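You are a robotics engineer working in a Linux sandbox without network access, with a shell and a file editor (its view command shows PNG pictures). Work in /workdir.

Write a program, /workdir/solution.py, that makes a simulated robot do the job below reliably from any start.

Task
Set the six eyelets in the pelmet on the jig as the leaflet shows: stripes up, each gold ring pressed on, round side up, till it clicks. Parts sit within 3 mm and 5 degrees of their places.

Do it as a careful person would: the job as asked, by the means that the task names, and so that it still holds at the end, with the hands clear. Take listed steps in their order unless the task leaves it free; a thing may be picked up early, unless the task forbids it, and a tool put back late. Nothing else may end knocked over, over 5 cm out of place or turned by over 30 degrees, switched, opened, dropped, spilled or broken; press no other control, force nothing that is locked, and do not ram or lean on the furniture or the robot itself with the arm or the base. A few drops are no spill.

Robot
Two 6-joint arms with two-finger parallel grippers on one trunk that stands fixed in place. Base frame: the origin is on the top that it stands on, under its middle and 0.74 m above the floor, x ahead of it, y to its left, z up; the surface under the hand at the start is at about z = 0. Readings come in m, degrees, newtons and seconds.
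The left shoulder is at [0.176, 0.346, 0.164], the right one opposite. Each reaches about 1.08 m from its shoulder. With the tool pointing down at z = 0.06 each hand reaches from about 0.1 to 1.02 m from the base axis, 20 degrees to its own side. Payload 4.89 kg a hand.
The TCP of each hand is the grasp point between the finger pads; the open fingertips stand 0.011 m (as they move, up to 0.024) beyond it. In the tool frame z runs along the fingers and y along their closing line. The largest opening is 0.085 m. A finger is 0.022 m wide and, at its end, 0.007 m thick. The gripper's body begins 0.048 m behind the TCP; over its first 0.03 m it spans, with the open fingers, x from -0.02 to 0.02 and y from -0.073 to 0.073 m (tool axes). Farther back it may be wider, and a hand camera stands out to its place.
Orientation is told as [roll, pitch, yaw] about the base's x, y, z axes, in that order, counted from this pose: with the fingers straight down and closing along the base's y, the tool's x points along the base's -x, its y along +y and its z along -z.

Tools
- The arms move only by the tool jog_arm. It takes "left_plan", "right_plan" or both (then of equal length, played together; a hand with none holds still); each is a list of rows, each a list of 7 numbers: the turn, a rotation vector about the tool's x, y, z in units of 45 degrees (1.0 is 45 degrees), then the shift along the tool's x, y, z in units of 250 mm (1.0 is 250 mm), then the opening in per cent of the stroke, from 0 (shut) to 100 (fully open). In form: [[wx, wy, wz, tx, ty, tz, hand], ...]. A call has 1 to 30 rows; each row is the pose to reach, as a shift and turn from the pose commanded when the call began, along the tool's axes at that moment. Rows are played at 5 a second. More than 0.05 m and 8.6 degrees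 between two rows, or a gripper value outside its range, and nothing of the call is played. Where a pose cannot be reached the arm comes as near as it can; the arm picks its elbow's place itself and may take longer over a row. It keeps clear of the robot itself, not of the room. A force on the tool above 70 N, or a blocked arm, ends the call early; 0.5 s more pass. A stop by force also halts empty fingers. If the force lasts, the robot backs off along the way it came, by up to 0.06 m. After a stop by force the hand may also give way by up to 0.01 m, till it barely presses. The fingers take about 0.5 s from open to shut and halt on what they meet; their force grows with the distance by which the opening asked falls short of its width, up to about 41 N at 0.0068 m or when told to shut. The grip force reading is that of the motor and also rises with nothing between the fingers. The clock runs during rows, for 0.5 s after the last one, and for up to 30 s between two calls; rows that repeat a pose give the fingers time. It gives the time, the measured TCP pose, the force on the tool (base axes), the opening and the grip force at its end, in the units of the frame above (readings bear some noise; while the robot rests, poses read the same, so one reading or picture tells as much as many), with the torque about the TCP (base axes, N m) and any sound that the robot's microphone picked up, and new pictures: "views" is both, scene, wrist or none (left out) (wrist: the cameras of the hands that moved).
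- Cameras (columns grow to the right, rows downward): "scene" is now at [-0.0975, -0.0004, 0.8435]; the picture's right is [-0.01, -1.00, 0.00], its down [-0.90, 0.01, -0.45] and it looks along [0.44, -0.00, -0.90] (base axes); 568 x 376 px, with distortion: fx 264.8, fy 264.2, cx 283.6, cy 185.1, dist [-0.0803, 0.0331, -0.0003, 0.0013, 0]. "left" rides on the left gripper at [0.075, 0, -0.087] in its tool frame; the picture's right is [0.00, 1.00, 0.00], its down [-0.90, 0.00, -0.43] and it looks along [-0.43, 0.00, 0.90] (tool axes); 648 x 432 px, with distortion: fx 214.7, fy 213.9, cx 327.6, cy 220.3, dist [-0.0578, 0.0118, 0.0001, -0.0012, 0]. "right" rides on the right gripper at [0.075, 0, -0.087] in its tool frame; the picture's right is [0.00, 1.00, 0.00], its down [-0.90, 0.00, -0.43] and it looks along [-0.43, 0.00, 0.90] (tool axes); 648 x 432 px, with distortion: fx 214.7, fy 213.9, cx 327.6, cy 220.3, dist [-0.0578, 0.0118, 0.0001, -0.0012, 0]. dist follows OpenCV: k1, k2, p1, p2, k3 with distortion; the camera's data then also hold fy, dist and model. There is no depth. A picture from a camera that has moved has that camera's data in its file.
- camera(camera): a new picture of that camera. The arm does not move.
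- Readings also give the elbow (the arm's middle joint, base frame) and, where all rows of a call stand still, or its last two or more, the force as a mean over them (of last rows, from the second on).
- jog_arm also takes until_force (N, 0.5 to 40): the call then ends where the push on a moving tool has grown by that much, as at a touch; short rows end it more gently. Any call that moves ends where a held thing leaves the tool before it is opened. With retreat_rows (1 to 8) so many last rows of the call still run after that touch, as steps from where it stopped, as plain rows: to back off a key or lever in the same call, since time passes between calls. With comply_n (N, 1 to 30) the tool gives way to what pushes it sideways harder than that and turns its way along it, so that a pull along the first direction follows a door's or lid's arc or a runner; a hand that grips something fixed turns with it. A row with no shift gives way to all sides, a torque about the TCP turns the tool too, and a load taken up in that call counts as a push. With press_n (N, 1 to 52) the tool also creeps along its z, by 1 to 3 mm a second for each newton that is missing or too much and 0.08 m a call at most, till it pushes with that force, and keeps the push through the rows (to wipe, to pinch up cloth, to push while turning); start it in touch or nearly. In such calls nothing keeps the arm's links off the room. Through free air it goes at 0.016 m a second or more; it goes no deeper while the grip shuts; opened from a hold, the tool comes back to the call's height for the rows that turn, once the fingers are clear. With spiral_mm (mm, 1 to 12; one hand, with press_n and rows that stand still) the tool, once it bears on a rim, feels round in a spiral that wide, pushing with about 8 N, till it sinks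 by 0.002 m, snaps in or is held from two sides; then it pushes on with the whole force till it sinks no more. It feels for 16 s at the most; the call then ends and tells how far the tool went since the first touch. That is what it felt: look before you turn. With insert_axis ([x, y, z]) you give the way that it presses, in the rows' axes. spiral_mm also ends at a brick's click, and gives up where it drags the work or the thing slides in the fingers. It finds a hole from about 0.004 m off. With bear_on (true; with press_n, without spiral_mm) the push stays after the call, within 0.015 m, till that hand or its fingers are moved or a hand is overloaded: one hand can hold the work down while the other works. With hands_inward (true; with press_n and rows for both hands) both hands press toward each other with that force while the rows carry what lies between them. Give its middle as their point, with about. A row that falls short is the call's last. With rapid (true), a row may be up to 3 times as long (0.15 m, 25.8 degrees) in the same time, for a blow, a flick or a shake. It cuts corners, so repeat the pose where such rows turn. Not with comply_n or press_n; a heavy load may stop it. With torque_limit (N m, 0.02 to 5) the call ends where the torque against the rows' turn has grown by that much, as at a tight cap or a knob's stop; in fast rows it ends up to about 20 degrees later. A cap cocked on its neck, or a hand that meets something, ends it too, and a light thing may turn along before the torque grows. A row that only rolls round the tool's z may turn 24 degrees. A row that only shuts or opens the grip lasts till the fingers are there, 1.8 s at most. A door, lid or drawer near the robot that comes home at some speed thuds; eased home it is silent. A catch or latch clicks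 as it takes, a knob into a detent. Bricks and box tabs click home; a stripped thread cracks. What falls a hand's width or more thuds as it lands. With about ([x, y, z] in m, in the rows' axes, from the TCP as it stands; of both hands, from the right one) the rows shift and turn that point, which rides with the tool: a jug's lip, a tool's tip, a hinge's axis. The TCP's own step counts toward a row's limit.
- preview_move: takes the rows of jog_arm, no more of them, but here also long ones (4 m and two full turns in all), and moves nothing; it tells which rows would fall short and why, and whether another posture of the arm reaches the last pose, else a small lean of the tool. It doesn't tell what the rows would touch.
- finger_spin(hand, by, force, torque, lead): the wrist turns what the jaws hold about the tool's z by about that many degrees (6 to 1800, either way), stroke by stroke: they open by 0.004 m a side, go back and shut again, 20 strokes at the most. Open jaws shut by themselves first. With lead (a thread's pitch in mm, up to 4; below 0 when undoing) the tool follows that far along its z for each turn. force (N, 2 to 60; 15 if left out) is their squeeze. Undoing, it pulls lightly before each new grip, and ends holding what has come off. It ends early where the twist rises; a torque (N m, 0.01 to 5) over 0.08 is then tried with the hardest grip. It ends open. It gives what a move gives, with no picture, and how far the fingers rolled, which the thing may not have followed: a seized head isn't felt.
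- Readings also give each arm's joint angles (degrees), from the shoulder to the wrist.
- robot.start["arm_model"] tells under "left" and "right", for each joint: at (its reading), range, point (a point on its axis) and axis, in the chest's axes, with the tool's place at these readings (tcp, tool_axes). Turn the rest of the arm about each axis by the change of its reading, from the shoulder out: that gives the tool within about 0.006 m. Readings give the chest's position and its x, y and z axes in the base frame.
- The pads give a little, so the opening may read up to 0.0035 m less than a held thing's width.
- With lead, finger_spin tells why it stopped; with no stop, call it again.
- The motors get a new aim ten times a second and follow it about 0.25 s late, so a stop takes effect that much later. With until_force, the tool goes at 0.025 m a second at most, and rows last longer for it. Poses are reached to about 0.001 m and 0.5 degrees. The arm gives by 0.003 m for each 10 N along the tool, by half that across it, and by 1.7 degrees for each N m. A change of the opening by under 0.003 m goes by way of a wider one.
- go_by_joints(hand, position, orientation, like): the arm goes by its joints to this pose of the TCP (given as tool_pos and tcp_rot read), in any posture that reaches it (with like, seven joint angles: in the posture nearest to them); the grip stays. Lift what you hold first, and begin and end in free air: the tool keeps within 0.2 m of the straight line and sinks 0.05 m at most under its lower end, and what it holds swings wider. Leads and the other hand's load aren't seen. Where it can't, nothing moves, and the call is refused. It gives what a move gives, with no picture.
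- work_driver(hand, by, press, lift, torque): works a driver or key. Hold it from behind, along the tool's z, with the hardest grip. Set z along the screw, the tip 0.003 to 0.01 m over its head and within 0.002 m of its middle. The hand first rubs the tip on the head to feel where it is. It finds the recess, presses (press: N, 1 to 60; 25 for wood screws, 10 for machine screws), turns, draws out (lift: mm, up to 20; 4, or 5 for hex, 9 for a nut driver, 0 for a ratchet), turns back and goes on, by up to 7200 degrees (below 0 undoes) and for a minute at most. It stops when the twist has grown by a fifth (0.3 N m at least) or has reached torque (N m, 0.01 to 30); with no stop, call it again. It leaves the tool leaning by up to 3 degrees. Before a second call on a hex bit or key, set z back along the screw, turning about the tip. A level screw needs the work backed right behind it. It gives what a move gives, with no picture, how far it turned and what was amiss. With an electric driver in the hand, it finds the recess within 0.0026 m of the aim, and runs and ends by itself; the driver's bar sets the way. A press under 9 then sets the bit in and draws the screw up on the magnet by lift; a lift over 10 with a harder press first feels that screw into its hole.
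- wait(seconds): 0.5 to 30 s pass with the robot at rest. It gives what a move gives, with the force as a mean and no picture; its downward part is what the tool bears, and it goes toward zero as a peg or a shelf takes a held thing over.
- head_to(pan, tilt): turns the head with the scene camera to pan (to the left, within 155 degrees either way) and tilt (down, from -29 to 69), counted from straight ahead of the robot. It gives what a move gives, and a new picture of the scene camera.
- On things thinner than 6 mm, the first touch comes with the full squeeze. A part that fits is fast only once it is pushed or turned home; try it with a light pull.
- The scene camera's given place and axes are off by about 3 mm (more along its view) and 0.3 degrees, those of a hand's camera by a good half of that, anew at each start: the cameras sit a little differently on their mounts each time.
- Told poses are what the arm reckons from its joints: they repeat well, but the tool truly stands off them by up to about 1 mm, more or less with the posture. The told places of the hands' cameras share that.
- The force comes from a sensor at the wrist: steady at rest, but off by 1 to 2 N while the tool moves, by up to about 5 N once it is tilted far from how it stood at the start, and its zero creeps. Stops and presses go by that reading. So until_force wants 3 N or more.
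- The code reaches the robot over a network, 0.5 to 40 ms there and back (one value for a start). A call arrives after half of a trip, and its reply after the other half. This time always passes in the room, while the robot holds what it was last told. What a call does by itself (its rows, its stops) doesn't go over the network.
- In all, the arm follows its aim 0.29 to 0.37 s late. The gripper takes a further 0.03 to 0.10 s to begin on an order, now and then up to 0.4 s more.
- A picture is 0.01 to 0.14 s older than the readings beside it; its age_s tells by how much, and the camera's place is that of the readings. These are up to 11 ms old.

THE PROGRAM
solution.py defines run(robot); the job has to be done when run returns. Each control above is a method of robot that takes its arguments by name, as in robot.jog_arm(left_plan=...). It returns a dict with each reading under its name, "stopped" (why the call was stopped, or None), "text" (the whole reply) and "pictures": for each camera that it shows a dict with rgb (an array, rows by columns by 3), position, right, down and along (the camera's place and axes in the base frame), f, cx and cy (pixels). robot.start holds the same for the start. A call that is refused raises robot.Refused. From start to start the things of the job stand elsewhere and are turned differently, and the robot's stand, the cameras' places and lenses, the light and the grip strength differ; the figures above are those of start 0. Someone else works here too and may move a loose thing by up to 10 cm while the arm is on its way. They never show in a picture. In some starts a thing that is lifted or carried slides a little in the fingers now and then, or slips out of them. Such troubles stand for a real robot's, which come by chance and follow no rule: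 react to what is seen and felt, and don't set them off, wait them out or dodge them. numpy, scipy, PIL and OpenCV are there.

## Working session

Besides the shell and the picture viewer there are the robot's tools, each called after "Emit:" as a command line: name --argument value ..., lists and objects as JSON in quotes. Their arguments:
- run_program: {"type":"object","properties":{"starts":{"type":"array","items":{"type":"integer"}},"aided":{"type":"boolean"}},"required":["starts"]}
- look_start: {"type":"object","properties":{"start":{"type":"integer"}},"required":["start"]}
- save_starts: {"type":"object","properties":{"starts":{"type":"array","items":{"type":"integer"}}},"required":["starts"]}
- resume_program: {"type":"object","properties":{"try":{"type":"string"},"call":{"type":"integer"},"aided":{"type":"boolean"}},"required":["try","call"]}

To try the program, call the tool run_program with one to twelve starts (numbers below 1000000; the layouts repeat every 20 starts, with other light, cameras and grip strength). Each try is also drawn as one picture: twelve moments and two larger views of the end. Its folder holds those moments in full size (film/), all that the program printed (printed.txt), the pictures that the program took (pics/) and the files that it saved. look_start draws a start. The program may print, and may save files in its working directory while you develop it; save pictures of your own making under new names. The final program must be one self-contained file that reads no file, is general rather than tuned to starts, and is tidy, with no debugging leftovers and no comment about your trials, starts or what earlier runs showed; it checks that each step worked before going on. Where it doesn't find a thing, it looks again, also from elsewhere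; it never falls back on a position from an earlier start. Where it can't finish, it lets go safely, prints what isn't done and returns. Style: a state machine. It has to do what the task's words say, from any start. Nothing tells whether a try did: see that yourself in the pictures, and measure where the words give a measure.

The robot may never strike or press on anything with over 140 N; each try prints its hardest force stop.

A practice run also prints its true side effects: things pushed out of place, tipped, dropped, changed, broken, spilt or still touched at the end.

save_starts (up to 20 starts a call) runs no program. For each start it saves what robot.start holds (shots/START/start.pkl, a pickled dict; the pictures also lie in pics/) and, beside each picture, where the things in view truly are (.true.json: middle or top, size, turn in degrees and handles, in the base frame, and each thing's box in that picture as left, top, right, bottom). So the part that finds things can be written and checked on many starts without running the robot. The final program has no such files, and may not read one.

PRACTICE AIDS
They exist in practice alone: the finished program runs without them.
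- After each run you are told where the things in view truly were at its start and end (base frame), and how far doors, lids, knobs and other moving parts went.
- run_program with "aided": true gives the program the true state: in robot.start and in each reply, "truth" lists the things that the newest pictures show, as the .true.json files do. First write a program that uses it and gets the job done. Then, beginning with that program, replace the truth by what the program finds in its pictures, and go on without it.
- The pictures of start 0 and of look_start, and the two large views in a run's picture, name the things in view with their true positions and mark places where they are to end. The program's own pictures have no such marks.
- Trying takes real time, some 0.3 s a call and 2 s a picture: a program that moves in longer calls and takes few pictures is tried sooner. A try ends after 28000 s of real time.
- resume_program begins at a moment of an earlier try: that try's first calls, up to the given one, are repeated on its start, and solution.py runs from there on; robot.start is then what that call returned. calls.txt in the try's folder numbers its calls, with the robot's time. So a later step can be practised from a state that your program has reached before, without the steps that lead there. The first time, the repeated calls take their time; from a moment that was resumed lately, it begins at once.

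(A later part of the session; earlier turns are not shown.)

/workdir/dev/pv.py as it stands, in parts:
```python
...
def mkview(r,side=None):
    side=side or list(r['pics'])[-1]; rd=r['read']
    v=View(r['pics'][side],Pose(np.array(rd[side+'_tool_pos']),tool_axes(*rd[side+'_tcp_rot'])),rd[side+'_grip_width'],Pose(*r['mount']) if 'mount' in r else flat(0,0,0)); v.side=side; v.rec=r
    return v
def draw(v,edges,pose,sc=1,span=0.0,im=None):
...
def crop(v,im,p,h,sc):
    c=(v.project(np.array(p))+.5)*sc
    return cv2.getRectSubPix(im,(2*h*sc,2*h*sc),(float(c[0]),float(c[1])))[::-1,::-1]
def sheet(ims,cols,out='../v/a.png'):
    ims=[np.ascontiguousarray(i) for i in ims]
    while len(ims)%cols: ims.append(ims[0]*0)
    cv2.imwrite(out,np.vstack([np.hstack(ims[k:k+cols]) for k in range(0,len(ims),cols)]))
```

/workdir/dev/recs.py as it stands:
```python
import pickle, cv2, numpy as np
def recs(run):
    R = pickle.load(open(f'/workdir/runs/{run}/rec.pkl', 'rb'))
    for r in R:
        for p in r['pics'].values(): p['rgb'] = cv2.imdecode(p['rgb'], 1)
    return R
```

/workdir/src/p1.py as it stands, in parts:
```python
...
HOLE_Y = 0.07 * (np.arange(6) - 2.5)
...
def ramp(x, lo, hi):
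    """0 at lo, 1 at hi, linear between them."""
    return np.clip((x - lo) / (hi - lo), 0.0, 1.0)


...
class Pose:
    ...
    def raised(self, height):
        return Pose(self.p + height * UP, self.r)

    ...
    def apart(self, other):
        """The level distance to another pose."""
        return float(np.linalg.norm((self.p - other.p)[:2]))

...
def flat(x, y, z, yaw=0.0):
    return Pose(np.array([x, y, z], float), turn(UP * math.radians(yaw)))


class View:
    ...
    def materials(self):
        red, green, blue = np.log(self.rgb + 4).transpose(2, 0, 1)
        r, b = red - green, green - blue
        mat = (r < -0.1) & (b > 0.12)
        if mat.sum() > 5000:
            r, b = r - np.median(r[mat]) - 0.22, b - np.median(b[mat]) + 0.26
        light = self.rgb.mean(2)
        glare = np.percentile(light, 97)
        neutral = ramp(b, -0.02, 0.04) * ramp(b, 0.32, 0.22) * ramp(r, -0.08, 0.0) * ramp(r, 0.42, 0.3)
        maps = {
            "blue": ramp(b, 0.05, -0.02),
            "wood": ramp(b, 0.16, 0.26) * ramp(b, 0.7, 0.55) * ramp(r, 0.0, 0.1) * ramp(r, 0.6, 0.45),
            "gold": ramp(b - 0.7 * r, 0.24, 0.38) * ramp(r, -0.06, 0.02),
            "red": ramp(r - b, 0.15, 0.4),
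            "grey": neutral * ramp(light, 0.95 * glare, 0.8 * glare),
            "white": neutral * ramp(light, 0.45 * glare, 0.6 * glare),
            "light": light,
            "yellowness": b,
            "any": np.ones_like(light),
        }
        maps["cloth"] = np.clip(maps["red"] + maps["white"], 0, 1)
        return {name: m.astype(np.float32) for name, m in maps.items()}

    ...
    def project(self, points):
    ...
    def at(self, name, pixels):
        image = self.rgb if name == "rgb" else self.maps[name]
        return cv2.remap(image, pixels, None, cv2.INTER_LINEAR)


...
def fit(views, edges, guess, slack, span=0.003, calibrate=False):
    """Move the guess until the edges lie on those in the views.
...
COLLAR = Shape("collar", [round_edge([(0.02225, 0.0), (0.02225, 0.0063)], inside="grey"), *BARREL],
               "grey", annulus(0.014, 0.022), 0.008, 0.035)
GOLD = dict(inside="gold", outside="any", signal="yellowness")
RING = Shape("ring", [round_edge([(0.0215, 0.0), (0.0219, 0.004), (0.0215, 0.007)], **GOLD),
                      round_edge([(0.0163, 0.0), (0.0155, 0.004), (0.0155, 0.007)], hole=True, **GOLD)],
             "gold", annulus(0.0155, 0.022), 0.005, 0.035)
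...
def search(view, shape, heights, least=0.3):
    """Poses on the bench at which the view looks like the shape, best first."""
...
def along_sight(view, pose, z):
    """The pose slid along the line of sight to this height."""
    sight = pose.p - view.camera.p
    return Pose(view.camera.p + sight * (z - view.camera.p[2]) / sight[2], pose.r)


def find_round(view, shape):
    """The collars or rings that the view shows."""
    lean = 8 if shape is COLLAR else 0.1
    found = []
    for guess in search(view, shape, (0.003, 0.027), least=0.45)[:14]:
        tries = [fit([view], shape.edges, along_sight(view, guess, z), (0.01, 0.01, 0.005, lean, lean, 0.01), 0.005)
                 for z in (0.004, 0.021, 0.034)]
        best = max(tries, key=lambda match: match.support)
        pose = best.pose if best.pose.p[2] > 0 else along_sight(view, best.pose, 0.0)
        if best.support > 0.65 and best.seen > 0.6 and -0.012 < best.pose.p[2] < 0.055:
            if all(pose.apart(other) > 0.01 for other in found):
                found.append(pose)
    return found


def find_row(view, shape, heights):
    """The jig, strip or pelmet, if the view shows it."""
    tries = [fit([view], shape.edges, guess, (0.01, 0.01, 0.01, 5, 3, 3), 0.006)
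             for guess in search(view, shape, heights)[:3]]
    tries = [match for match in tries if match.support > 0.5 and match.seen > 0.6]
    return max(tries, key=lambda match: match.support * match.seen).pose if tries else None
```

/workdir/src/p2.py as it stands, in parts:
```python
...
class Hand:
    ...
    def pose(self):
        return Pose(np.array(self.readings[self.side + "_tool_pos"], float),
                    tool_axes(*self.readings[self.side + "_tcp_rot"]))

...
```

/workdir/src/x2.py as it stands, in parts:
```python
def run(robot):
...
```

Emit:
resume_program --try "014_start9" --call 92

```text
start 9: the program ran to its end; ended at 160 s after 20 calls; force stops 0; side effects: none; picture: runs/015_start9/film.png
truly, at the start (base frame, m): buckram strip middle [0.397, 0.252, 0.025], turned -88.0 degrees; striped pelmet middle [0.396, -0.217, 0.026], turned -89.0 degrees; eyelet collar middle [0.197, 0.379, 0.014], turned -89.0 degrees; eyelet ring middle [0.2, -0.29, 0.009], turned -90.0 degrees; eyelet ring middle [0.2, -0.363, 0.009], turned -90.0 degrees; eyelet ring middle [0.201, -0.436, 0.009], turned -90.0 degrees; eyelet ring middle [0.272, -0.289, 0.009], turned -90.0 degrees; eyelet ring middle [0.272, -0.362, 0.009], turned -90.0 degrees; eyelet ring middle [0.273, -0.435, 0.009], turned -90.0 degrees; leaflet middle [0.605, -0.039, 0.133], turned -90.0 degrees; pelmet rest middle [0.396, -0.217, 0.012], turned -89.0 degrees; eyelet setting jig middle [0.245, 0.01, 0.019], turned -90.0 degrees; buckram rest middle [0.397, 0.252, 0.012], turned -88.0 degrees; front ring tray middle [0.236, -0.362, 0.005], turned -90.0 degrees
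truly, at the end (base frame, m): buckram strip middle [0.397, 0.252, 0.025], turned -88.0 degrees; striped pelmet middle [0.396, -0.217, 0.026], turned -89.0 degrees; eyelet collar middle [0.196, 0.452, 0.014], turned -89.0 degrees; eyelet collar middle [0.27, 0.045, 0.029], turned -102.0 degrees; eyelet collar middle [0.27, -0.095, 0.029], turned -80.0 degrees; eyelet collar middle [0.27, 0.114, 0.029], turned -130.0 degrees; eyelet collar middle [0.27, -0.025, 0.029], turned -107.0 degrees; eyelet collar middle [0.27, -0.165, 0.029], turned -91.0 degrees; eyelet ring middle [0.2, -0.29, 0.009], turned -90.0 degrees; eyelet ring middle [0.2, -0.363, 0.009], turned -90.0 degrees; eyelet ring middle [0.201, -0.436, 0.009], turned -90.0 degrees; eyelet ring middle [0.272, -0.289, 0.009], turned -90.0 degrees; eyelet ring middle [0.272, -0.362, 0.009], turned -90.0 degrees; eyelet ring middle [0.273, -0.435, 0.009], turned -90.0 degrees; back ring tray middle [0.233, 0.38, 0.005], turned -89.0 degrees; front ring tray middle [0.236, -0.362, 0.005], turned -90.0 degrees
reach
30 12 FINE every row is in reach
40 12 COARSE every row is in reach
40 12 FINE every row is in reach
50 12 COARSE every row is in reach
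50 12 FINE every row is in reach
60 12 COARSE every row is in reach
60 12 FINE every row is in reach
40 -15 COARSE every row is in reach
40 -15 FINE every row is in reach
40 40 COARSE every row is in reach
40 40 FINE every row is in reach
30 -15 COARSE every row is in reach
30 -15 FINE every row is in reach
30 40 COARSE left hand would fall short: row 1, 2 (row 1: the arm would meet the robot's body; short by 0.009 m and 2.0 degrees; no clear posture reaches the last pose from here; it does with the tool turned by [-14.0, 2.0, 5.0] degrees about the base axes)
30 40 FINE left hand would fall short: row 6, 7, 8, 9 (row 6: the arm would meet the robot's body; short by 0.01 m and 2.0 degrees; another posture of the arm reaches the last pose)
['t: 158.0', 'left_tool_pos: [0.2017, 0.4488, 0.0777]', 'left_tcp_rot: [-0.4, 29.4, 11.7]', 'left_contact_force: [0.9, -1.7, -0.7]', 'left_wrist_torque: [0.21, 0.16, -0.12]', 'left_grip_width: 0.0523', 'left_finger_force: 0.2', 'left_joint angles: [-42.5, -27.2, 0.0, 149.5, 96.3, 104.2, -27.5]', 'left_elbow: [-0.078, 0.2841, 0.5418]', "left joints allow a turn about the tool's z of: [140.0, -30.0]"]
['t: 158.8', 'left_tool_pos: [0.1999, 0.449, 0.0602]', 'left_tcp_rot: [0.6, 30.6, 12.1]', 'left_contact_force: [0.7, -2.0, -0.5]', 'left_wrist_torque: [0.23, 0.11, -0.14]', 'left_grip_width: 0.0521', 'left_finger_force: 0.1', 'left_joint angles: [-41.6, -23.6, 0.0, 151.2, 100.7, 105.0, -26.1]', 'left_elbow: [-0.0621, 0.302, 0.5541]', "left joints allow a turn about the tool's z of: [60.0, -20.0]"]
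['t: 159.6', 'left_tool_pos: [0.2014, 0.4489, 0.0513]', 'left_tcp_rot: [-0.1, 29.7, 12.3]', 'left_contact_force: [0.3, -1.5, -0.5]', 'left_wrist_torque: [0.17, 0.08, -0.09]', 'left_grip_width: 0.0521', 'left_finger_force: 0.1', 'left_joint angles: [-42.5, -22.7, 0.0, 152.4, 103.5, 104.3, -26.8]', 'left_elbow: [-0.0561, 0.3039, 0.556]', "left joints allow a turn about the tool's z of: [70.0, -20.0]"]
['t: 160.4', 'left_tool_pos: [0.2004, 0.4496, 0.0404]', 'left_tcp_rot: [0.2, 30.1, 11.9]', 'left_contact_force: [0.3, -1.2, -0.2]', 'left_wrist_torque: [0.15, 0.06, -0.05]', 'left_grip_width: 0.0521', 'left_finger_force: 0.0', 'left_joint angles: [-42.1, -20.2, 0.0, 153.4, 106.7, 104.8, -26.7]', 'left_elbow: [-0.0441, 0.3162, 0.563]', "left joints allow a turn about the tool's z of: [60.0, -20.0]"]
```

```bash
cd /workdir/dev && cat > t3.py <<'E'
from pv import *
R=recs('014_start9')
v=mkview(R[40]); F=find_round(v,COLLAR); print([(f.p*1e3,f.tilt) for f in F])
ims=[]
P=flat(0.196,0.452,0.005)
for lean in (8,0.1):
    m=fit([v],COLLAR.edges,P,(0.01,0.01,0.005,lean,lean,.01),0.005); print(m.pose.p*1e3,m.pose.tilt,m.support,m.seen)
    v2=mkview(R[40]); v2.rgb=v2.rgb*2.5
    im=draw(v2,COLLAR.edges,m.pose,sc=6,span=0.001); ims.append(crop(v,im,P.p+[0,0,.008],40,6))
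im=draw(v2,COLLAR.edges,F[0],sc=6,span=0.001); ims.append(crop(v,im,P.p+[0,0,.008],40,6))
sheet(ims,3)
E
python t3.py
```

```text
[(array([198.03, 450.09,   0.  ]), 9.13139377660998)]
[198.44 450.18  -6.13] 8.84017801794297 0.7083333333333334 1.0
[196.3  451.36  -7.58] 0.0018964778511154023 0.6770833333333334 1.0
```

View /workdir/v/a.png

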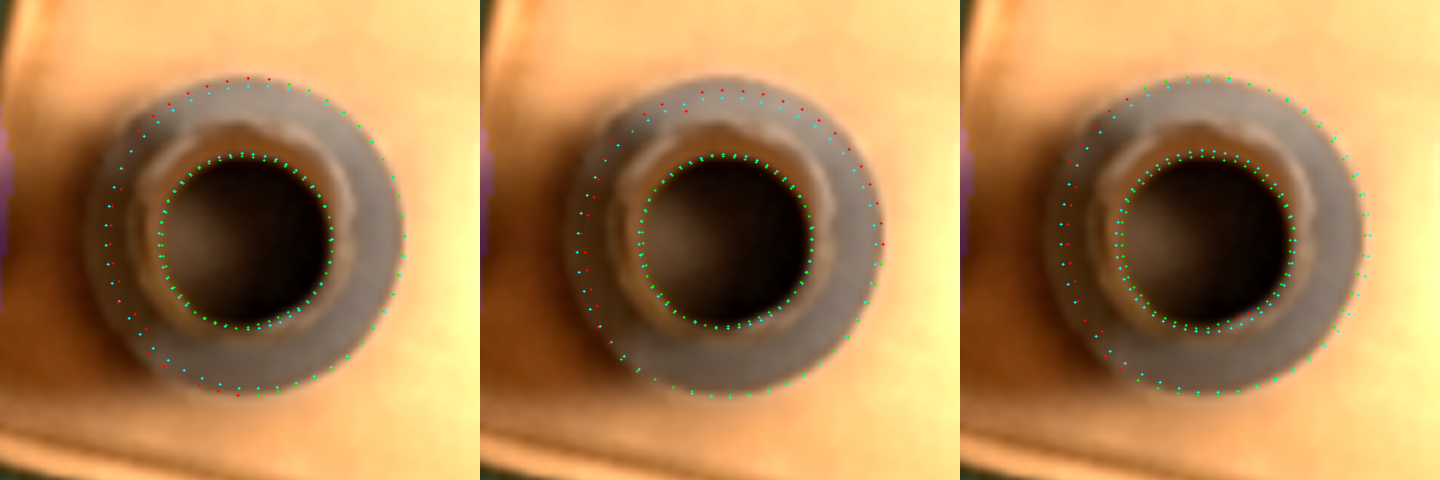

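```bash
cd /workdir/dev && nproc && cat > ev.py <<'E'
# evaluate find_round on recorded pictures: ev.py run...
from pv import *
import sys, glob, os, pickle
from multiprocessing import Pool
cv2.setNumThreads(1)
def one(run):
    out=[]
    for i,r in enumerate(recs(run)):
        tag=r['tag']
        if not tag.startswith(('find_part','pick_part','check_all')) or not r['truth']: continue
        shape=COLLAR if 'collar' in tag else RING
        v=mkview(r); F=find_round(v,shape)
        T=[t for t in r['truth'] if t['name']=='eyelet '+shape.name]
        used=set()
        for t in T:
            p=np.array([*t['centre'][:2],t['foot_top_z'][0]])
            ring=p+np.array([[.022*np.cos(a),.022*np.sin(a),.006] for a in np.arange(0,6.28,.3)])
            vis=v.at('clear',v.project(ring[None])).mean()
            d=[along_sight(v,f,p[2]).apart(flat(*p)) for f in F]
            k=int(np.argmin(d)) if d and min(d)<0.008 else None
            if k is not None: used.add(k)
            target=tag.startswith('pick') and np.linalg.norm((v.tool.p-p)[:2])<0.03
            out.append(dict(run=run,i=i,tag=tag,shape=shape.name,p=p,vis=vis,target=target,ttilt=t['tilt'],err=None if k is None else (F[k].p-p)*1e3,tilt=None if k is None else F[k].tilt))
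        for k,f in enumerate(F):
            if k not in used: out.append(dict(run=run,i=i,tag=tag,shape=shape.name,false=f.p))
    return out
if __name__=='__main__':
    runs=[os.path.basename(os.path.dirname(f)) for a in sys.argv[1:] for f in sorted(glob.glob(f'/workdir/runs/{a}*/rec.pkl'))]
    O=sum(Pool(8).map(one,runs,1),[]); pickle.dump(O,open('/tmp/ev.pkl','wb'))
    for s in ('collar','ring'):
        print('FALSE',s,[(o['run'],o['i'],(o['false']*1e3).round().tolist()) for o in O if 'false' in o and o['shape']==s][:8])
        for name,sel in (('target',lambda o:o['target']),('loose',lambda o:not o['target'] and o['p'][2]<.015 and o['vis']>.97),('seated',lambda o:o['p'][2]>.015 and o['vis']>.97)):
            S=[o for o in O if 'false' not in o and o['shape']==s and sel(o)]
            if not S: continue
            E=np.array([o['err'] for o in S if o['err'] is not None]); tl=np.array([abs(o['tilt']-o['ttilt']) for o in S if o['err'] is not None])
            print(s,name,len(S),'missed',len(S)-len(E),'mean',E.mean(0),'sd',E.std(0),'max',abs(E).max(0),'tilt>3.5:',(tl>3.5).sum(),'max %.1f'%tl.max())
            if name!='seated': print('   missed',[(o['run'],o['i']) for o in S if o['err'] is None][:10])
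            if name=='target': print('   worst',[(o['run'],o['i'],o['err'].round(1).tolist(),round(o['tilt'],1)) for o in sorted([o for o in S if o['err'] is not None],key=lambda o:-abs(o['err']).max())[:3]])
E
time python ev.py 012 014
```

```text
2
FALSE collar [('014_start9', 36, [268.0, 29.0, 11.0])]
collar target 51 missed 0 mean [ 0.31  0.15 -0.2 ] sd [0.65 0.63 1.07] max [2.03 1.91 5.  ] tilt>3.5: 1 max 9.1
   missed []
   worst [('014_start9', 40, [2.0, -1.9, -5.0], 9.1), ('014_start10', 37, [0.2, 0.9, -2.0], 0.8), ('014_start9', 17, [1.2, -0.5, 2.0], 1.0)]
collar loose 232 missed 0 mean [0.15 0.25 0.53] sd [1.02 0.99 1.98] max [3.42 2.99 4.97] tilt>3.5: 0 max 2.4
   missed []
collar seated 30 missed 13 mean [-1.98 -9.12 -6.03] sd [1.66 7.38 5.63] max [ 4.34 20.33 13.42] tilt>3.5: 2 max 3.9
FALSE ring []
ring target 37 missed 0 mean [-0.19  0.29 -0.24] sd [0.6  0.7  0.45] max [1.18 1.33 1.54] tilt>3.5: 0 max 0.0
   missed []
   worst [('012_start0', 69, [-1.1, -1.0, 1.5], 0.0), ('014_start6', 56, [0.7, 1.3, -0.6], 0.0), ('014_start6', 71, [0.2, 1.3, -0.4], 0.0)]
ring loose 193 missed 37 mean [-0.39  0.22  0.2 ] sd [0.59 0.8  0.88] max [1.68 2.13 4.17] tilt>3.5: 0 max 0.0
   missed [('012_start0', 53), ('012_start0', 53), ('012_start0', 54), ('012_start0', 58), ('012_start0', 58), ('012_start0', 63), ('012_start0', 63), ('012_start0', 64), ('012_start0', 68), ('012_start0', 68)]
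ring seated 78 missed 0 mean [-0.4   0.52 -1.04] sd [0.85 1.62 1.2 ] max [3.   7.21 4.63] tilt>3.5: 0 max 0.0
real	0m13.342s
user	0m25.285s
sys	0m0.820s
```

```bash
cd /workdir/dev && cat > t4.py <<'E'
from pv import *
ims=[]
for run in ('012_start0','014_start1','014_start3','014_start6','014_start8','014_start10'):
    R=recs(run); r=[r for r in R if r['tag']=='find_part:ring4'][0]
    v=mkview(r)
    red,green,blue=np.log(v.rgb+4).transpose(2,0,1); r_,b=red-green,green-blue
    mat=(r_<-.1)&(b>.12); r_,b=r_-np.median(r_[mat])-.22,b-np.median(b[mat])+.26
    g=lambda m:cv2.cvtColor((np.clip(m,0,1)*255).astype(np.uint8),cv2.COLOR_GRAY2BGR)
    row=[np.clip(v.rgb[...,::-1],0,255).astype(np.uint8),g(v.maps['gold']),g((b-1.3*r_)*2+.3),g((b-1.0*r_)*2+.1)]
    ims+=[i[::-1,::-1][200:360,80:460] for i in row]
sheet(ims,4)
E
python t4.py
```

```text
(no output)
```

View /workdir/v/a.png

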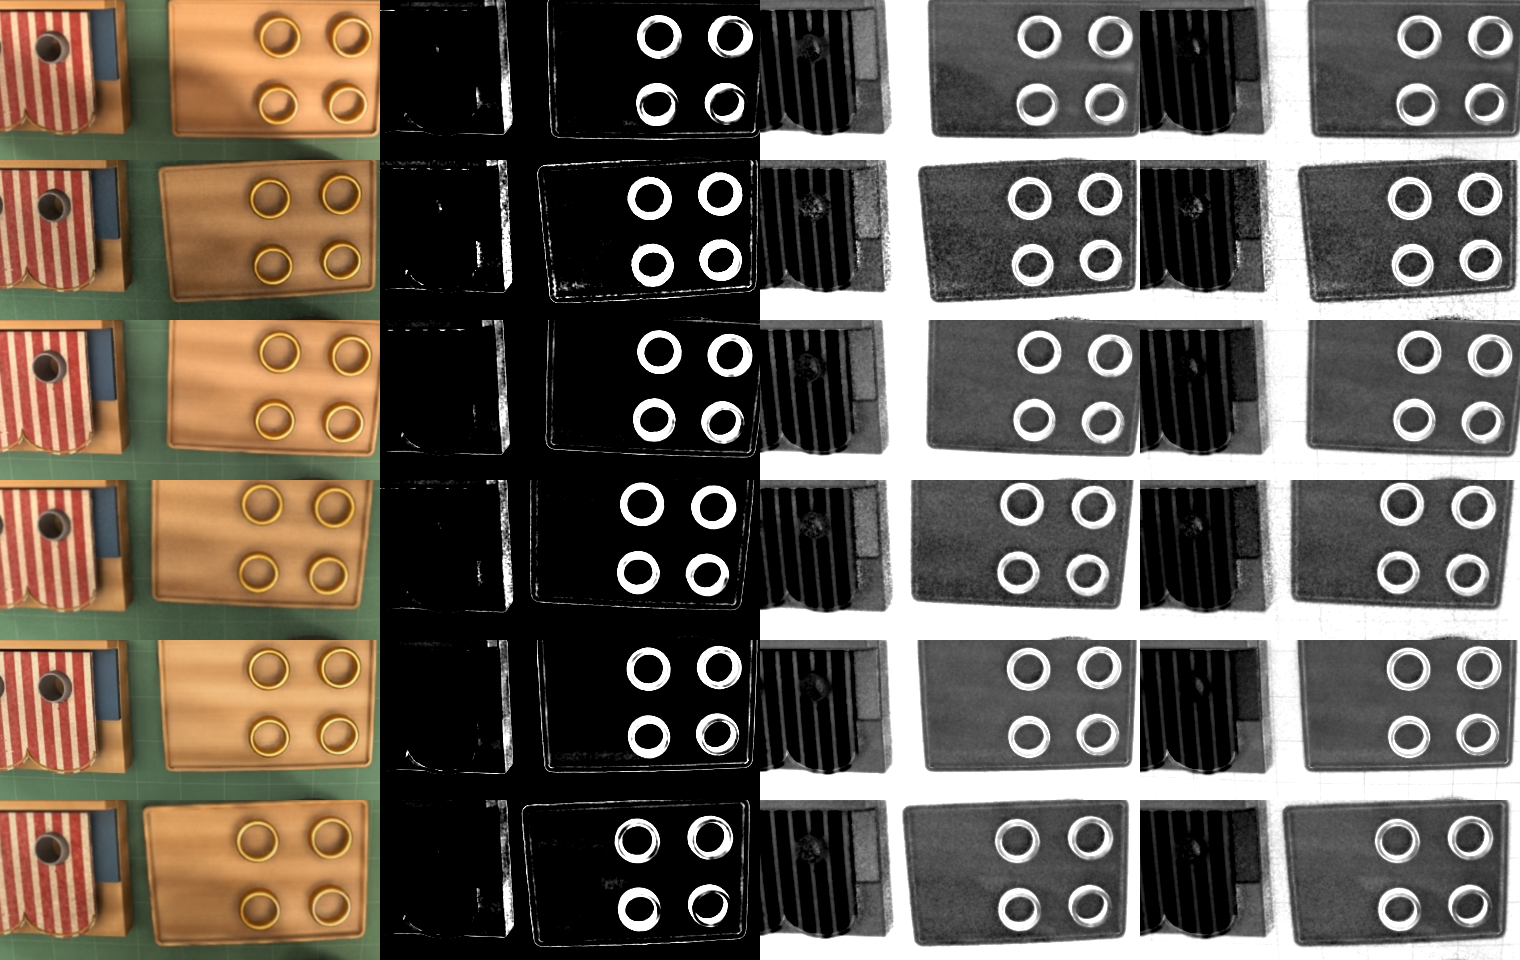

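```bash
cd /workdir/dev && cat > ev2.py <<'E'
# held and seated parts
from pv import *
import sys, glob, os
from multiprocessing import Pool
cv2.setNumThreads(1)
def one(run):
    out=[]
    for i,r in enumerate(recs(run)):
        tag=r['tag']
        if not tag.startswith(('set_part','check_barrel','check_pocket')) or not r['truth']: continue
        shape=COLLAR if 'collar' in tag else RING
        v=mkview(r)
        T=[np.array([*t['centre'][:2],t['centre'][2]-(.00925 if shape is COLLAR else .004)]) for t in r['truth'] if t['name']=='eyelet '+shape.name]
        if tag.startswith('set'):
            T=[p for p in T if np.linalg.norm(p-v.tool.p)<.05]
            if not T: continue
            m=fit([v],COLLAR.edges[:1] if shape is COLLAR else RING.edges,flat(*(T[0]+[.001,-.001,.001])),(0.004,0.004,0.003,0.3,0.3,0.01),0.005)
            out.append((shape.name+' held',run,i,(m.pose.p-T[0])*1e3,m.support))
        else:
            site=Pose(*r['jig'][v.side])([0,HOLE_Y[int(tag[-1])-1],0])
            T=[p for p in T if np.linalg.norm((p-site)[:2])<.003]
            if shape is RING: m=fit([v],RING.edges,flat(*site).raised(.013),(0.003,0.003,0.003,.1,.1,.01),.004)
            else: m=fit([v],COLLAR.edges,flat(*site),(0.003,0.003,0.003,8,8,.01),.004)
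            out.append((shape.name+(' seated' if T else ' empty'),run,i,(m.pose.p-site)*1e3,m.support))
    return out
if __name__=='__main__':
    runs=[os.path.basename(os.path.dirname(f)) for a in sys.argv[1:] for f in sorted(glob.glob(f'/workdir/runs/{a}*/rec.pkl'))]
    O=sum(Pool(2).map(one,runs,1),[])
    for k in sorted({o[0] for o in O}):
        S=[o for o in O if o[0]==k]; E=np.array([o[3] for o in S]); s=np.array([o[4] for o in S])
        print(k,len(S),'mean',E.mean(0),'sd',E.std(0),'min',E.min(0),'max',E.max(0),'support %.2f %.2f %.2f'%(s.min(),s.mean(),s.max()))
E
python ev2.py 012 014
cp ../src/p1.py /tmp/p1_old.py
python - <<'E'
s=open('../src/p1.py').read()
s=s.replace('''"gold": ramp(b - 0.7 * r, 0.24, 0.38) * ramp(r, -0.06, 0.02),''','''"gold": ramp(b - 1.2 * r, 0.09, 0.2) * ramp(r, -0.06, 0.02),''')
s=s.replace('''"yellowness": b,''','''"yellowness": np.clip(b - 1.2 * r, 0.0, 0.45) * ramp(r, -0.14, 0.0),''')
open('../src/p1.py','w').write(s)
E
echo NEW; python ev2.py 012 014 | grep ring;  python ev.py 012 014 | grep -A8 "FALSE ring"
```

```text
collar empty 47 mean [-0.36 -0.38  2.22] sd [0.55 0.56 2.15] min [-1.43 -1.5  -1.22] max [0.76 0.77 5.97] support 0.21 0.38 0.57
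collar held 41 mean [0.36 0.14 0.1 ] sd [0.55 0.58 0.4 ] min [-0.62 -1.07 -0.87] max [1.6  1.09 0.99] support 0.57 0.97 1.00
collar seated 41 mean [ 0.31 -0.11 -0.75] sd [0.38 0.44 0.34] min [-0.29 -1.01 -1.49] max [1.14 0.98 0.04] support 0.99 1.00 1.00
ring empty 37 mean [ 0.  0. 13.] sd [0. 0. 0.] min [ 0.  0. 13.] max [ 0.  0. 13.] support 0.00 0.00 0.00
ring held 36 mean [-0.03  0.04  0.04] sd [0.74 0.91 0.79] min [-1.5  -1.58 -1.5 ] max [1.58 1.87 2.48] support 0.51 0.75 0.92
ring seated 36 mean [ 0.36  0.24 12.05] sd [0.43 0.52 0.34] min [-0.71 -1.31 11.3 ] max [ 1.04  0.92 12.66] support 0.68 0.88 0.98
NEW
ring empty 37 mean [ 0.  0. 13.] sd [0. 0. 0.] min [ 0.  0. 13.] max [ 0.  0. 13.] support 0.00 0.00 0.00
ring held 36 mean [ 0.12  0.2  -1.41] sd [0.65 0.78 0.47] min [-1.14 -1.34 -2.17] max [ 1.56  1.75 -0.22] support 0.86 0.97 1.00
ring seated 36 mean [ 0.59  0.5  10.02] sd [0.41 0.51 0.25] min [-0.12 -0.98  9.56] max [ 1.29  1.14 10.65] support 0.96 1.00 1.00
FALSE ring []
ring target 37 missed 0 mean [-0.13  0.32 -1.16] sd [0.6  0.67 0.52] max [1.26 1.32 3.06] tilt>3.5: 0 max 0.0
   missed []
   worst [('014_start10', 84, [1.3, -0.4, -3.1], 0.0), ('014_start6', 66, [0.4, 0.8, -1.7], 0.0), ('014_start6', 76, [-0.1, 0.9, -1.6], 0.0)]
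ring loose 193 missed 3 mean [-0.22  0.36 -0.17] sd [0.56 0.75 0.79] max [2.06 1.89 3.27] tilt>3.5: 0 max 0.0
   missed [('012_start0', 53), ('012_start0', 68), ('014_start10', 71)]
ring seated 78 missed 14 mean [-0.98  0.76 -5.77] sd [0.96 3.91 1.83] max [ 5.49 12.3  10.22] tilt>3.5: 0 max 0.0
```

```bash
cd /workdir/dev && cp ../src/p1.py /tmp/p1_base.py && cat > sw.py <<'E'
import subprocess,re,sys
base=open('/tmp/p1_base.py').read()
G='ramp(b - 1.2 * r, 0.09, 0.2) * ramp(r, -0.06, 0.02)'
Y='np.clip(b - 1.2 * r, 0.0, 0.45) * ramp(r, -0.14, 0.0)'
G2='np.maximum(ramp(b - 0.7 * r, 0.24, 0.38), ramp(b - 1.3 * r, 0.08, 0.16)) * ramp(r, -0.06, 0.02)'
for g,y in ((G2,'b'),(G2,'np.maximum(b, 0.8 * GG)'),(G2,'np.maximum(b, 1.0 * GG)'),(G2,'b + 0.4 * GG'),(G2,'GG'),(G2,'np.minimum(b + 0.5 * GG, 1.2)')):
    open('../src/p1.py','w').write(base.replace(G,g).replace(Y,y.replace('GG','('+g+')')))
    print('==',g[:12],y)
    print(subprocess.run('python ev2.py 012 014 | grep -E "ring (held|seated)";  python ev.py 012 014 | grep -E "^(FALSE )?ring"',shell=True,capture_output=True,text=True).stdout)
E
python sw.py
```

```text
== np.maximum(r b
ring held 36 mean [-0.03  0.04  0.03] sd [0.74 0.91 0.79] min [-1.5  -1.58 -1.5 ] max [1.58 1.87 2.48] support 0.51 0.75 0.92
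ring seated 36 mean [ 0.36  0.24 12.05] sd [0.43 0.52 0.35] min [-0.72 -1.31 11.3 ] max [ 1.04  0.92 12.66] support 0.68 0.88 0.98
FALSE ring []
ring target 37 missed 0 mean [-0.2   0.29 -0.21] sd [0.6  0.7  0.45] max [1.18 1.33 1.57] tilt>3.5: 0 max 0.0
ring loose 193 missed 16 mean [-0.41  0.24  0.25] sd [0.58 0.8  0.89] max [1.77 1.93 4.17] tilt>3.5: 0 max 0.0
ring seated 78 missed 0 mean [-0.39  0.42 -1.06] sd [0.79 1.52 1.02] max [2.42 4.04 4.52] tilt>3.5: 0 max 0.0

== np.maximum(r np.maximum(b, 0.8 * GG)
ring held 36 mean [-0.    0.04 -0.08] sd [0.71 0.9  0.78] min [-1.36 -1.55 -1.45] max [1.6  1.86 2.28] support 0.52 0.76 0.93
ring seated 36 mean [ 0.37  0.25 11.97] sd [0.43 0.53 0.36] min [-0.75 -1.34 11.22] max [ 1.05  0.95 12.65] support 0.68 0.88 0.98
FALSE ring []
ring target 37 missed 0 mean [-0.19  0.29 -0.23] sd [0.59 0.7  0.37] max [1.17 1.34 0.93] tilt>3.5: 0 max 0.0
ring loose 193 missed 12 mean [-0.46  0.19  0.01] sd [0.57 0.88 0.9 ] max [2.33 2.44 4.08] tilt>3.5: 0 max 0.0
ring seated 78 missed 0 mean [-0.44  0.59 -1.41] sd [0.82 1.78 1.16] max [2.39 5.95 4.49] tilt>3.5: 0 max 0.0

== np.maximum(r np.maximum(b, 1.0 * GG)
ring held 36 mean [ 0.05  0.06 -0.51] sd [0.68 0.86 0.55] min [-1.16 -1.46 -1.41] max [1.58 1.69 0.78] support 0.61 0.83 0.96
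ring seated 36 mean [ 0.4   0.27 11.78] sd [0.41 0.52 0.41] min [-0.67 -1.33 10.98] max [ 1.06  1.03 12.88] support 0.66 0.86 0.99
FALSE ring []
ring target 37 missed 0 mean [-0.21  0.27  0.09] sd [0.62 0.7  0.66] max [1.19 1.31 2.01] tilt>3.5: 0 max 0.0
ring loose 193 missed 3 mean [-0.34  0.26  0.04] sd [0.6  0.85 1.01] max [2.02 2.64 3.75] tilt>3.5: 0 max 0.0
ring seated 78 missed 0 mean [-0.48  0.55 -2.17] sd [0.79 2.07 1.29] max [2.52 6.35 7.61] tilt>3.5: 0 max 0.0

== np.maximum(r b + 0.4 * GG
ring held 36 mean [ 0.04  0.15 -0.92] sd [0.66 0.82 0.5 ] min [-1.2  -1.44 -1.91] max [1.49 1.75 0.2 ] support 0.71 0.89 0.99
ring seated 36 mean [ 0.44  0.34 11.45] sd [0.4  0.51 0.32] min [-0.53 -1.21 10.89] max [ 1.09  1.   12.14] support 0.75 0.94 1.00
FALSE ring []
ring target 37 missed 0 mean [-0.19  0.28 -0.29] sd [0.62 0.69 0.65] max [1.24 1.33 2.04] tilt>3.5: 0 max 0.0
ring loose 193 missed 7 mean [-0.3   0.3  -0.05] sd [0.52 0.77 0.68] max [1.52 1.63 3.82] tilt>3.5: 0 max 0.0
ring seated 78 missed 0 mean [-0.47  0.69 -1.88] sd [0.83 1.8  0.93] max [2.92 4.52 5.12] tilt>3.5: 0 max 0.0

== np.maximum(r GG
ring held 36 mean [ 0.14  0.19 -1.54] sd [0.64 0.78 0.48] min [-1.11 -1.38 -2.22] max [ 1.53  1.73 -0.3 ] support 0.78 0.93 1.00
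ring seated 36 mean [ 0.54  0.43 10.95] sd [0.39 0.51 0.34] min [-0.24 -1.11 10.35] max [ 1.19  1.12 11.94] support 0.77 0.96 1.00
FALSE ring []
ring target 37 missed 5 mean [-0.2   0.39  0.07] sd [0.6  0.64 0.78] max [1.17 1.31 2.3 ] tilt>3.5: 0 max 0.0
ring loose 193 missed 8 mean [0.12 0.74 0.43] sd [0.69 0.8  0.98] max [2.39 2.98 4.16] tilt>3.5: 0 max 0.0
ring seated 78 missed 0 mean [-0.74  1.22 -3.72] sd [0.88 2.74 1.3 ] max [3.74 9.04 6.76] tilt>3.5: 0 max 0.0

== np.maximum(r np.minimum(b + 0.5 * GG, 1.2)
ring held 36 mean [ 0.    0.2  -1.33] sd [0.64 0.77 0.49] min [-1.25 -1.38 -2.12] max [1.26 1.69 0.04] support 0.63 0.83 0.96
ring seated 36 mean [ 0.37  0.27 12.11] sd [0.43 0.53 0.68] min [-0.85 -1.43 11.11] max [ 1.05  1.06 14.11] support 0.52 0.79 0.99
FALSE ring []
ring target 37 missed 11 mean [-0.21  0.46  0.45] sd [0.66 0.67 0.75] max [1.19 1.38 2.  ] tilt>3.5: 0 max 0.0
ring loose 193 missed 13 mean [0.1  0.81 0.69] sd [0.67 0.87 0.96] max [2.82 2.58 5.35] tilt>3.5: 0 max 0.0
ring seated 78 missed 0 mean [-0.35  0.36 -1.7 ] sd [0.76 1.66 0.99] max [2.33 5.87 4.6 ] tilt>3.5: 0 max 0.0
```

```bash
cd /workdir/dev && python - <<'E'
s=open('sw.py').read()
i=s.index('for g,y in'); j=s.index('\n',i)
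s=s[:i]+"for g,y in ((G2,'np.clip(b - 1.0 * r, 0.0, 0.6) * ramp(r, -0.14, 0.0)'),(G2,'np.clip(b - 1.0 * r, 0.05, 0.45) * ramp(r, -0.14, 0.0)'),(G2,'np.clip(b - 0.8 * r, 0.1, 0.5) * ramp(r, -0.14, 0.0)'),(G2,'np.clip(b - 1.2 * r, -0.1, 0.45) * ramp(r, -0.14, 0.0)'),(G2,'np.clip(b - 1.0 * r, -0.1, 0.45) * ramp(r, -0.14, 0.0)')):"+s[j:]
open('sw.py','w').write(s)
E
python sw.py
```

```text
== np.maximum(r np.clip(b - 1.0 * r, 0.0, 0.6) * ramp(r, -0.14, 0.0)
ring held 36 mean [ 0.11  0.21 -1.49] sd [0.65 0.78 0.49] min [-1.13 -1.34 -2.28] max [ 1.52  1.75 -0.08] support 0.86 0.97 1.00
ring seated 36 mean [ 0.55  0.47 10.35] sd [0.4  0.5  0.26] min [-0.17 -0.99  9.89] max [ 1.22  1.11 10.89] support 0.95 0.99 1.00
FALSE ring []
ring target 37 missed 0 mean [-0.14  0.32 -1.1 ] sd [0.6  0.68 0.55] max [1.19 1.33 2.7 ] tilt>3.5: 0 max 0.0
ring loose 193 missed 6 mean [-0.26  0.33 -0.16] sd [0.53 0.75 0.73] max [1.58 1.75 2.4 ] tilt>3.5: 0 max 0.0
ring seated 78 missed 3 mean [-0.96  1.32 -4.81] sd [1.09 3.63 1.4 ] max [ 7.22 12.94  8.52] tilt>3.5: 0 max 0.0

== np.maximum(r np.clip(b - 1.0 * r, 0.05, 0.45) * ramp(r, -0.14, 0.0)
ring held 36 mean [ 0.15  0.21 -1.61] sd [0.65 0.78 0.46] min [-1.12 -1.33 -2.41] max [ 1.56  1.71 -0.25] support 0.89 0.98 1.00
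ring seated 36 mean [ 0.57  0.48 10.4 ] sd [0.4  0.5  0.21] min [-0.17 -0.97  9.99] max [ 1.28  1.13 10.89] support 0.90 0.99 1.00
FALSE ring []
ring target 37 missed 0 mean [-0.16  0.31 -0.87] sd [0.6  0.69 0.49] max [1.22 1.35 2.78] tilt>3.5: 0 max 0.0
ring loose 193 missed 4 mean [-0.09  0.46  0.02] sd [0.58 0.77 0.85] max [1.74 2.3  2.76] tilt>3.5: 0 max 0.0
ring seated 78 missed 1 mean [-1.06  1.72 -5.15] sd [1.21 3.83 1.37] max [ 7.01 12.52  8.28] tilt>3.5: 0 max 0.0

== np.maximum(r np.clip(b - 0.8 * r, 0.1, 0.5) * ramp(r, -0.14, 0.0)
ring held 36 mean [ 0.14  0.21 -1.62] sd [0.64 0.78 0.46] min [-1.11 -1.36 -2.42] max [ 1.56  1.71 -0.33] support 0.83 0.95 1.00
ring seated 36 mean [ 0.53  0.45 10.8 ] sd [0.4  0.5  0.27] min [-0.22 -1.03 10.34] max [ 1.24  1.11 11.42] support 0.83 0.98 1.00
FALSE ring []
ring target 37 missed 0 mean [-0.21  0.3  -0.49] sd [0.62 0.69 0.75] max [1.33 1.34 2.64] tilt>3.5: 0 max 0.0
ring loose 193 missed 9 mean [0.01 0.56 0.22] sd [0.63 0.78 0.97] max [2.01 2.57 3.63] tilt>3.5: 0 max 0.0
ring seated 78 missed 0 mean [-0.88  1.46 -4.09] sd [1.07 3.16 1.09] max [4.82 9.6  6.94] tilt>3.5: 0 max 0.0

== np.maximum(r np.clip(b - 1.2 * r, -0.1, 0.45) * ramp(r, -0.14, 0.0)
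ring held 36 mean [ 0.15  0.21 -1.59] sd [0.65 0.78 0.46] min [-1.1  -1.32 -2.4 ] max [ 1.6   1.74 -0.26] support 0.87 0.98 1.00
ring seated 36 mean [ 0.59  0.5  10.15] sd [0.4  0.5  0.23] min [-0.15 -0.95  9.77] max [ 1.27  1.13 10.72] support 0.93 1.00 1.00
FALSE ring []
ring target 37 missed 0 mean [-0.12  0.33 -1.19] sd [0.59 0.67 0.46] max [1.24 1.33 2.95] tilt>3.5: 0 max 0.0
ring loose 193 missed 3 mean [-0.23  0.33 -0.24] sd [0.56 0.75 0.79] max [1.65 1.77 3.67] tilt>3.5: 0 max 0.0
ring seated 78 missed 6 mean [-1.09  1.34 -5.55] sd [1.11 4.   1.61] max [ 7.6  13.65 10.62] tilt>3.5: 0 max 0.0

== np.maximum(r np.clip(b - 1.0 * r, -0.1, 0.45) * ramp(r, -0.14, 0.0)
ring held 36 mean [ 0.16  0.2  -1.65] sd [0.65 0.78 0.46] min [-1.11 -1.38 -2.51] max [ 1.57  1.71 -0.38] support 0.84 0.95 1.00
ring seated 36 mean [ 0.54  0.47 10.73] sd [0.4  0.5  0.26] min [-0.25 -1.04 10.27] max [ 1.27  1.13 11.36] support 0.82 0.97 1.00
FALSE ring []
ring target 37 missed 0 mean [-0.16  0.31 -0.87] sd [0.6  0.69 0.51] max [1.23 1.35 2.88] tilt>3.5: 0 max 0.0
ring loose 193 missed 4 mean [-0.08  0.46  0.04] sd [0.59 0.76 0.89] max [1.74 2.3  2.75] tilt>3.5: 0 max 0.0
ring seated 78 missed 0 mean [-0.94  1.57 -4.39] sd [1.01 3.33 1.17] max [4.18 9.96 8.65] tilt>3.5: 0 max 0.0
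```

```bash
cd /workdir/dev && python - <<'E'
s=open('/tmp/p1_base.py').read()
s=s.replace('''            "gold": ramp(b - 1.2 * r, 0.09, 0.2) * ramp(r, -0.06, 0.02),''','''            "gold": np.maximum(ramp(b - 0.7 * r, 0.24, 0.38), ramp(b - 1.3 * r, 0.08, 0.16)) * ramp(r, -0.06, 0.02),''')
s=s.replace('np.clip(b - 1.2 * r, 0.0, 0.45) * ramp(r, -0.14, 0.0)','np.clip(b - r, -0.1, 0.45) * ramp(r, -0.14, 0.0)')
s=s.replace('[(0.0215, 0.0), (0.0219, 0.004), (0.0215, 0.007)]','[(0.0208, 0.001), (0.0216, 0.004), (0.0213, 0.007)]')
s=s.replace('[(0.0163, 0.0), (0.0155, 0.004), (0.0155, 0.007)]','[(0.0163, 0.0), (0.0154, 0.004), (0.0154, 0.007)]')
i=s.index('def find_round'); j=s.index('def find_row')
s=s[:i]+'''def fit_round(view, shape, guess):
    """A collar or a ring near the guess; a collar is taken to be tilted only where that fits clearly better."""
    level = (0.01, 0.01, 0.005, 0.1, 0.1, 0.01)
    if shape is RING:
        return fit([view], shape.edges, guess, level, 0.005)
    flange = fit([view], shape.edges[:1], guess, level, 0.005).pose
    match = fit([view], shape.edges, flange, level, 0.001)
    tilted = fit([view], shape.edges, flange, (0.003, 0.003, 0.003, 8, 8, 0.01), 0.004)
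    return tilted if tilted.support > match.support + 0.12 else match


def find_round(view, shape):
    """The collars or rings that the view shows."""
    found = []
    for guess in search(view, shape, (0.003, 0.027), least=0.45)[:14]:
        best = max((fit_round(view, shape, along_sight(view, guess, z)) for z in (0.004, 0.021, 0.034)),
                   key=lambda match: match.support)
        pose = best.pose if best.pose.p[2] > 0 else along_sight(view, best.pose, 0.0)
        if best.support > 0.65 and best.seen > 0.6 and -0.006 < best.pose.p[2] < 0.055:
            if all(pose.apart(other) > 0.01 for other in found):
                found.append(pose)
    return found


'''+s[j:]
open('../src/p1.py','w').write(s)
E
python ev2.py 012 014; python ev.py 012 014
```

```text
collar empty 47 mean [-0.36 -0.38  2.22] sd [0.55 0.56 2.15] min [-1.43 -1.5  -1.22] max [0.76 0.77 5.97] support 0.21 0.38 0.57
collar held 41 mean [0.36 0.14 0.1 ] sd [0.55 0.58 0.4 ] min [-0.62 -1.07 -0.87] max [1.6  1.09 0.99] support 0.57 0.97 1.00
collar seated 41 mean [ 0.31 -0.11 -0.75] sd [0.38 0.44 0.34] min [-0.29 -1.01 -1.49] max [1.14 0.98 0.04] support 0.99 1.00 1.00
ring empty 37 mean [ 0.01 -0.01 13.  ] sd [0.03 0.03 0.01] min [ 0.   -0.21 13.  ] max [ 0.21  0.   13.05] support 0.00 0.00 0.00
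ring held 36 mean [-0.03  0.11 -0.48] sd [0.64 0.77 0.43] min [-1.29 -1.47 -1.33] max [1.31 1.6  0.67] support 0.84 0.95 1.00
ring seated 36 mean [ 0.35  0.36 12.24] sd [0.4  0.51 0.28] min [-0.51 -1.18 11.72] max [ 1.08  1.07 13.04] support 0.79 0.96 1.00
FALSE collar [('014_start8', 39, [266.0, 96.0, 5.0])]
collar target 51 missed 0 mean [ 0.32  0.06 -0.32] sd [0.61 0.58 0.61] max [1.6  1.2  1.75] tilt>3.5: 0 max 0.0
   missed []
   worst [('014_start10', 38, [0.7, -0.2, -1.7], 0.0), ('014_start9', 12, [1.6, -0.4, 0.8], 0.0), ('014_start10', 22, [1.3, -0.1, -1.5], 0.0)]
collar loose 232 missed 0 mean [-0.36  0.44 -0.61] sd [1.04 0.86 1.37] max [4.87 5.57 5.  ] tilt>3.5: 0 max 3.4
   missed []
collar seated 30 missed 18 mean [-1.43 -5.4  -3.5 ] sd [2.05 8.76 6.77] max [ 5.07 20.85 15.11] tilt>3.5: 3 max 4.2
FALSE ring []
ring target 37 missed 0 mean [-0.36  0.27  0.88] sd [0.61 0.7  0.67] max [1.45 1.29 2.75] tilt>3.5: 0 max 0.0
   missed []
   worst [('012_start0', 69, [-1.4, -1.0, 2.7], 0.0), ('012_start0', 64, [-0.5, -1.0, 2.3], 0.0), ('014_start10', 72, [0.2, 0.4, 2.0], 0.0)]
ring loose 193 missed 11 mean [1.05 1.87 3.25] sd [1.55 2.07 1.82] max [ 6.85 19.98 12.3 ] tilt>3.5: 0 max 0.0
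   missed [('012_start0', 53), ('012_start0', 53), ('012_start0', 58), ('012_start0', 58), ('012_start0', 68), ('012_start0', 80), ('014_start1', 65), ('014_start10', 56), ('014_start10', 66), ('014_start10', 71)]
ring seated 78 missed 0 mean [-0.13  0.05 -1.17] sd [0.74 1.29 1.31] max [1.63 3.72 4.81] tilt>3.5: 0 max 0.0
```

```bash
cd /workdir/dev && python - <<'E'
s=open('../src/p1.py').read()
s=s.replace('[(0.0208, 0.001), (0.0216, 0.004), (0.0213, 0.007)]','[(0.0215, 0.0), (0.0218, 0.004), (0.0214, 0.007)]')
s=s.replace('[(0.0163, 0.0), (0.0154, 0.004), (0.0154, 0.007)]','[(0.0163, 0.0), (0.0155, 0.004), (0.0155, 0.007)]')
open('../src/p1.py','w').write(s)
E
python ev2.py 012 014|grep ring; python ev.py 012 014 | grep -A8 "FALSE ring"; grep -h FEEL ../runs/014_start{1,3,6,8,10}/log.txt | awk '{printf "%s ", $0; print ""}' | sed 's/   FEEL //; s/set_part://; s/held.*click//' | paste - - - - | cut -c1-200 | head -24
```

```text
ring empty 37 mean [ 0.01 -0.01 13.  ] sd [0.03 0.03 0.01] min [ 0.   -0.21 13.  ] max [ 0.21  0.   13.05] support 0.00 0.00 0.00
ring held 36 mean [ 0.11  0.19 -1.28] sd [0.64 0.77 0.45] min [-1.16 -1.4  -2.13] max [ 1.48  1.69 -0.05] support 0.84 0.95 1.00
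ring seated 36 mean [ 0.49  0.44 11.3 ] sd [0.4  0.5  0.29] min [-0.32 -1.07 10.8 ] max [ 1.23  1.12 12.02] support 0.77 0.95 1.00
FALSE ring []
ring target 37 missed 0 mean [-0.22  0.3  -0.23] sd [0.61 0.69 0.62] max [1.29 1.33 2.51] tilt>3.5: 0 max 0.0
   missed []
   worst [('014_start10', 84, [1.2, -0.4, -2.5], 0.0), ('012_start0', 69, [-1.2, -1.0, 1.6], 0.0), ('014_start6', 71, [0.2, 1.3, -0.5], 0.0)]
ring loose 193 missed 3 mean [-0.02  0.54  0.35] sd [0.6  0.81 0.89] max [1.92 2.5  3.27] tilt>3.5: 0 max 0.0
   missed [('012_start0', 53), ('012_start0', 58), ('014_start10', 71)]
ring seated 78 missed 0 mean [-0.84  1.45 -3.9 ] sd [0.91 2.98 1.13] max [3.75 8.99 8.21] tilt>3.5: 0 max 0.0
collar1 [0.6 0.1 0.1]  False 	collar2 [-0.3 -0.1  0.2]  False 	collar3 [ 0.5 -0.  -0.2]  False 	collar4 [ 0.1 -0.4  0.3]  False 
collar5 [-0.1  0.8  0.3]  False 	collar6 [ 0.4 -0.2  0. ]  False 	lay_sheet:strip [ 0.5  0.8 14. ]  False 	lay_sheet:pelmet [ 0.1 -0.3 10.6]  False 
ring6 [-0.1  0.5  0.2]  True 	ring5 [ 0.3 -0.1 -0.2]  True 	ring4 [ 0.2  0.  -1.3]  True 	ring3 [-0.5  0.8  1.3]  True 
ring2 [-0.3  0.5 -0.7]  True 	ring1 [ 0.6  0.1 -1.2]  True 	collar1 [ 0.1 -0.2  0.2]  False 	collar2 [ 0.5 -0.2  0.1]  False 
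collar3 [0.  0.8 0.6]  False 	collar4 [ 0.5 -0.5  0.3]  False 	collar5 [-0.4 -0.4  0. ]  False 	collar6 [ 0.8  0.  -0.6]  False 
lay_sheet:strip [ 0.9 -0.3 13.3]  False 	lay_sheet:pelmet [-0.5  0.2 11. ]  False 	ring6 [-0.1 -0.2 -0.7]  True 	ring5 [-0.4  0.1 -1.4]  True 
ring4 [ 0.   0.3 -0.8]  True 	ring3 [ 0.2 -0.2 -0.7]  True 	ring2 [-0.3 -0.1 -0.4]  True 	ring1 [-0.1 -0.5 -0.6]  True 
collar1 [ 0.1 -0.1  0. ]  False 	collar2 [-0.3  0.5  0.1]  False 	collar3 [0.2 0.2 0.5]  False 	collar4 [ 0.3 -0.2 -0.5]  False 
collar5 [ 0.1 -0.2  0.5]  False 	collar6 [ 0.5 -0.5  0.5]  False 	lay_sheet:strip [-0.2 -0.4 12.6]  False 	lay_sheet:pelmet [-0.5 -0.2 10.9]  False 
ring6 [0.3 0.7 0. ]  True 	ring5 [0.6 0.2 0.2]  True 	ring4 [ 0.4  0.3 -0.5]  True 	ring3 [ 0.1 -0.  -0.3]  True 
ring2 [ 0.5  0.1 -0.3]  True 	ring1 [ 0.4  0.1 -0.3]  True 	collar1 [ 0.1  0.  -0.1]  False 	collar2 [-0.1 -0.6  0.3]  False 
collar3 [-0.1 -0.3 -0.2]  False 	collar4 [ 0.1 -0.5 -0. ]  False 	collar5 [ 0.1  0.4 -0.4]  False 	collar6 [-0.2 -0.2  0.2]  False 
lay_sheet:strip [ 0.3 -0.2 13.5]  False 	lay_sheet:pelmet [ 0.4  0.3 11.1]  False 	ring6 [ 0.1  0.4 -1.5]  True 	ring5 [ 0.6  0.3 -0.4]  True 
ring4 [-0.2  0.1 -1. ]  True 	ring3 [ 0.4  0.2 -0.5]  True 	ring2 [ 0.2  0.2 -0.1]  True 	ring1 [-0.1 -0.3 -0.1]  True 
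collar1 [0.1 0.3 0.3]  False 	collar2 [-0.1 -0.   0.4]  False 	collar3 [-0.  -0.8  0.2]  False 	collar4 [ 0.4  0.5 -0.2]  False 
collar5 [-0.1  0.4 -0.8]  False 	collar6 [ 0.6  0.  -0. ]  False 	lay_sheet:strip [ 0.3  0.  14.1]  False 	lay_sheet:pelmet [-0.4 -0.2 10.9]  False 
ring6 [0.1 0.1 0.7]  True 	ring5 [ 0.2 -0.   0.2]  True 	ring4 [-0.  -0.3 -0.6]  True 	ring3 [ 0.2 -0.1  0.1]  True 
ring2 [0.3 0.3 0.5]  True 	ring1 [ 0.2 -0.1  0. ]  True 		
```

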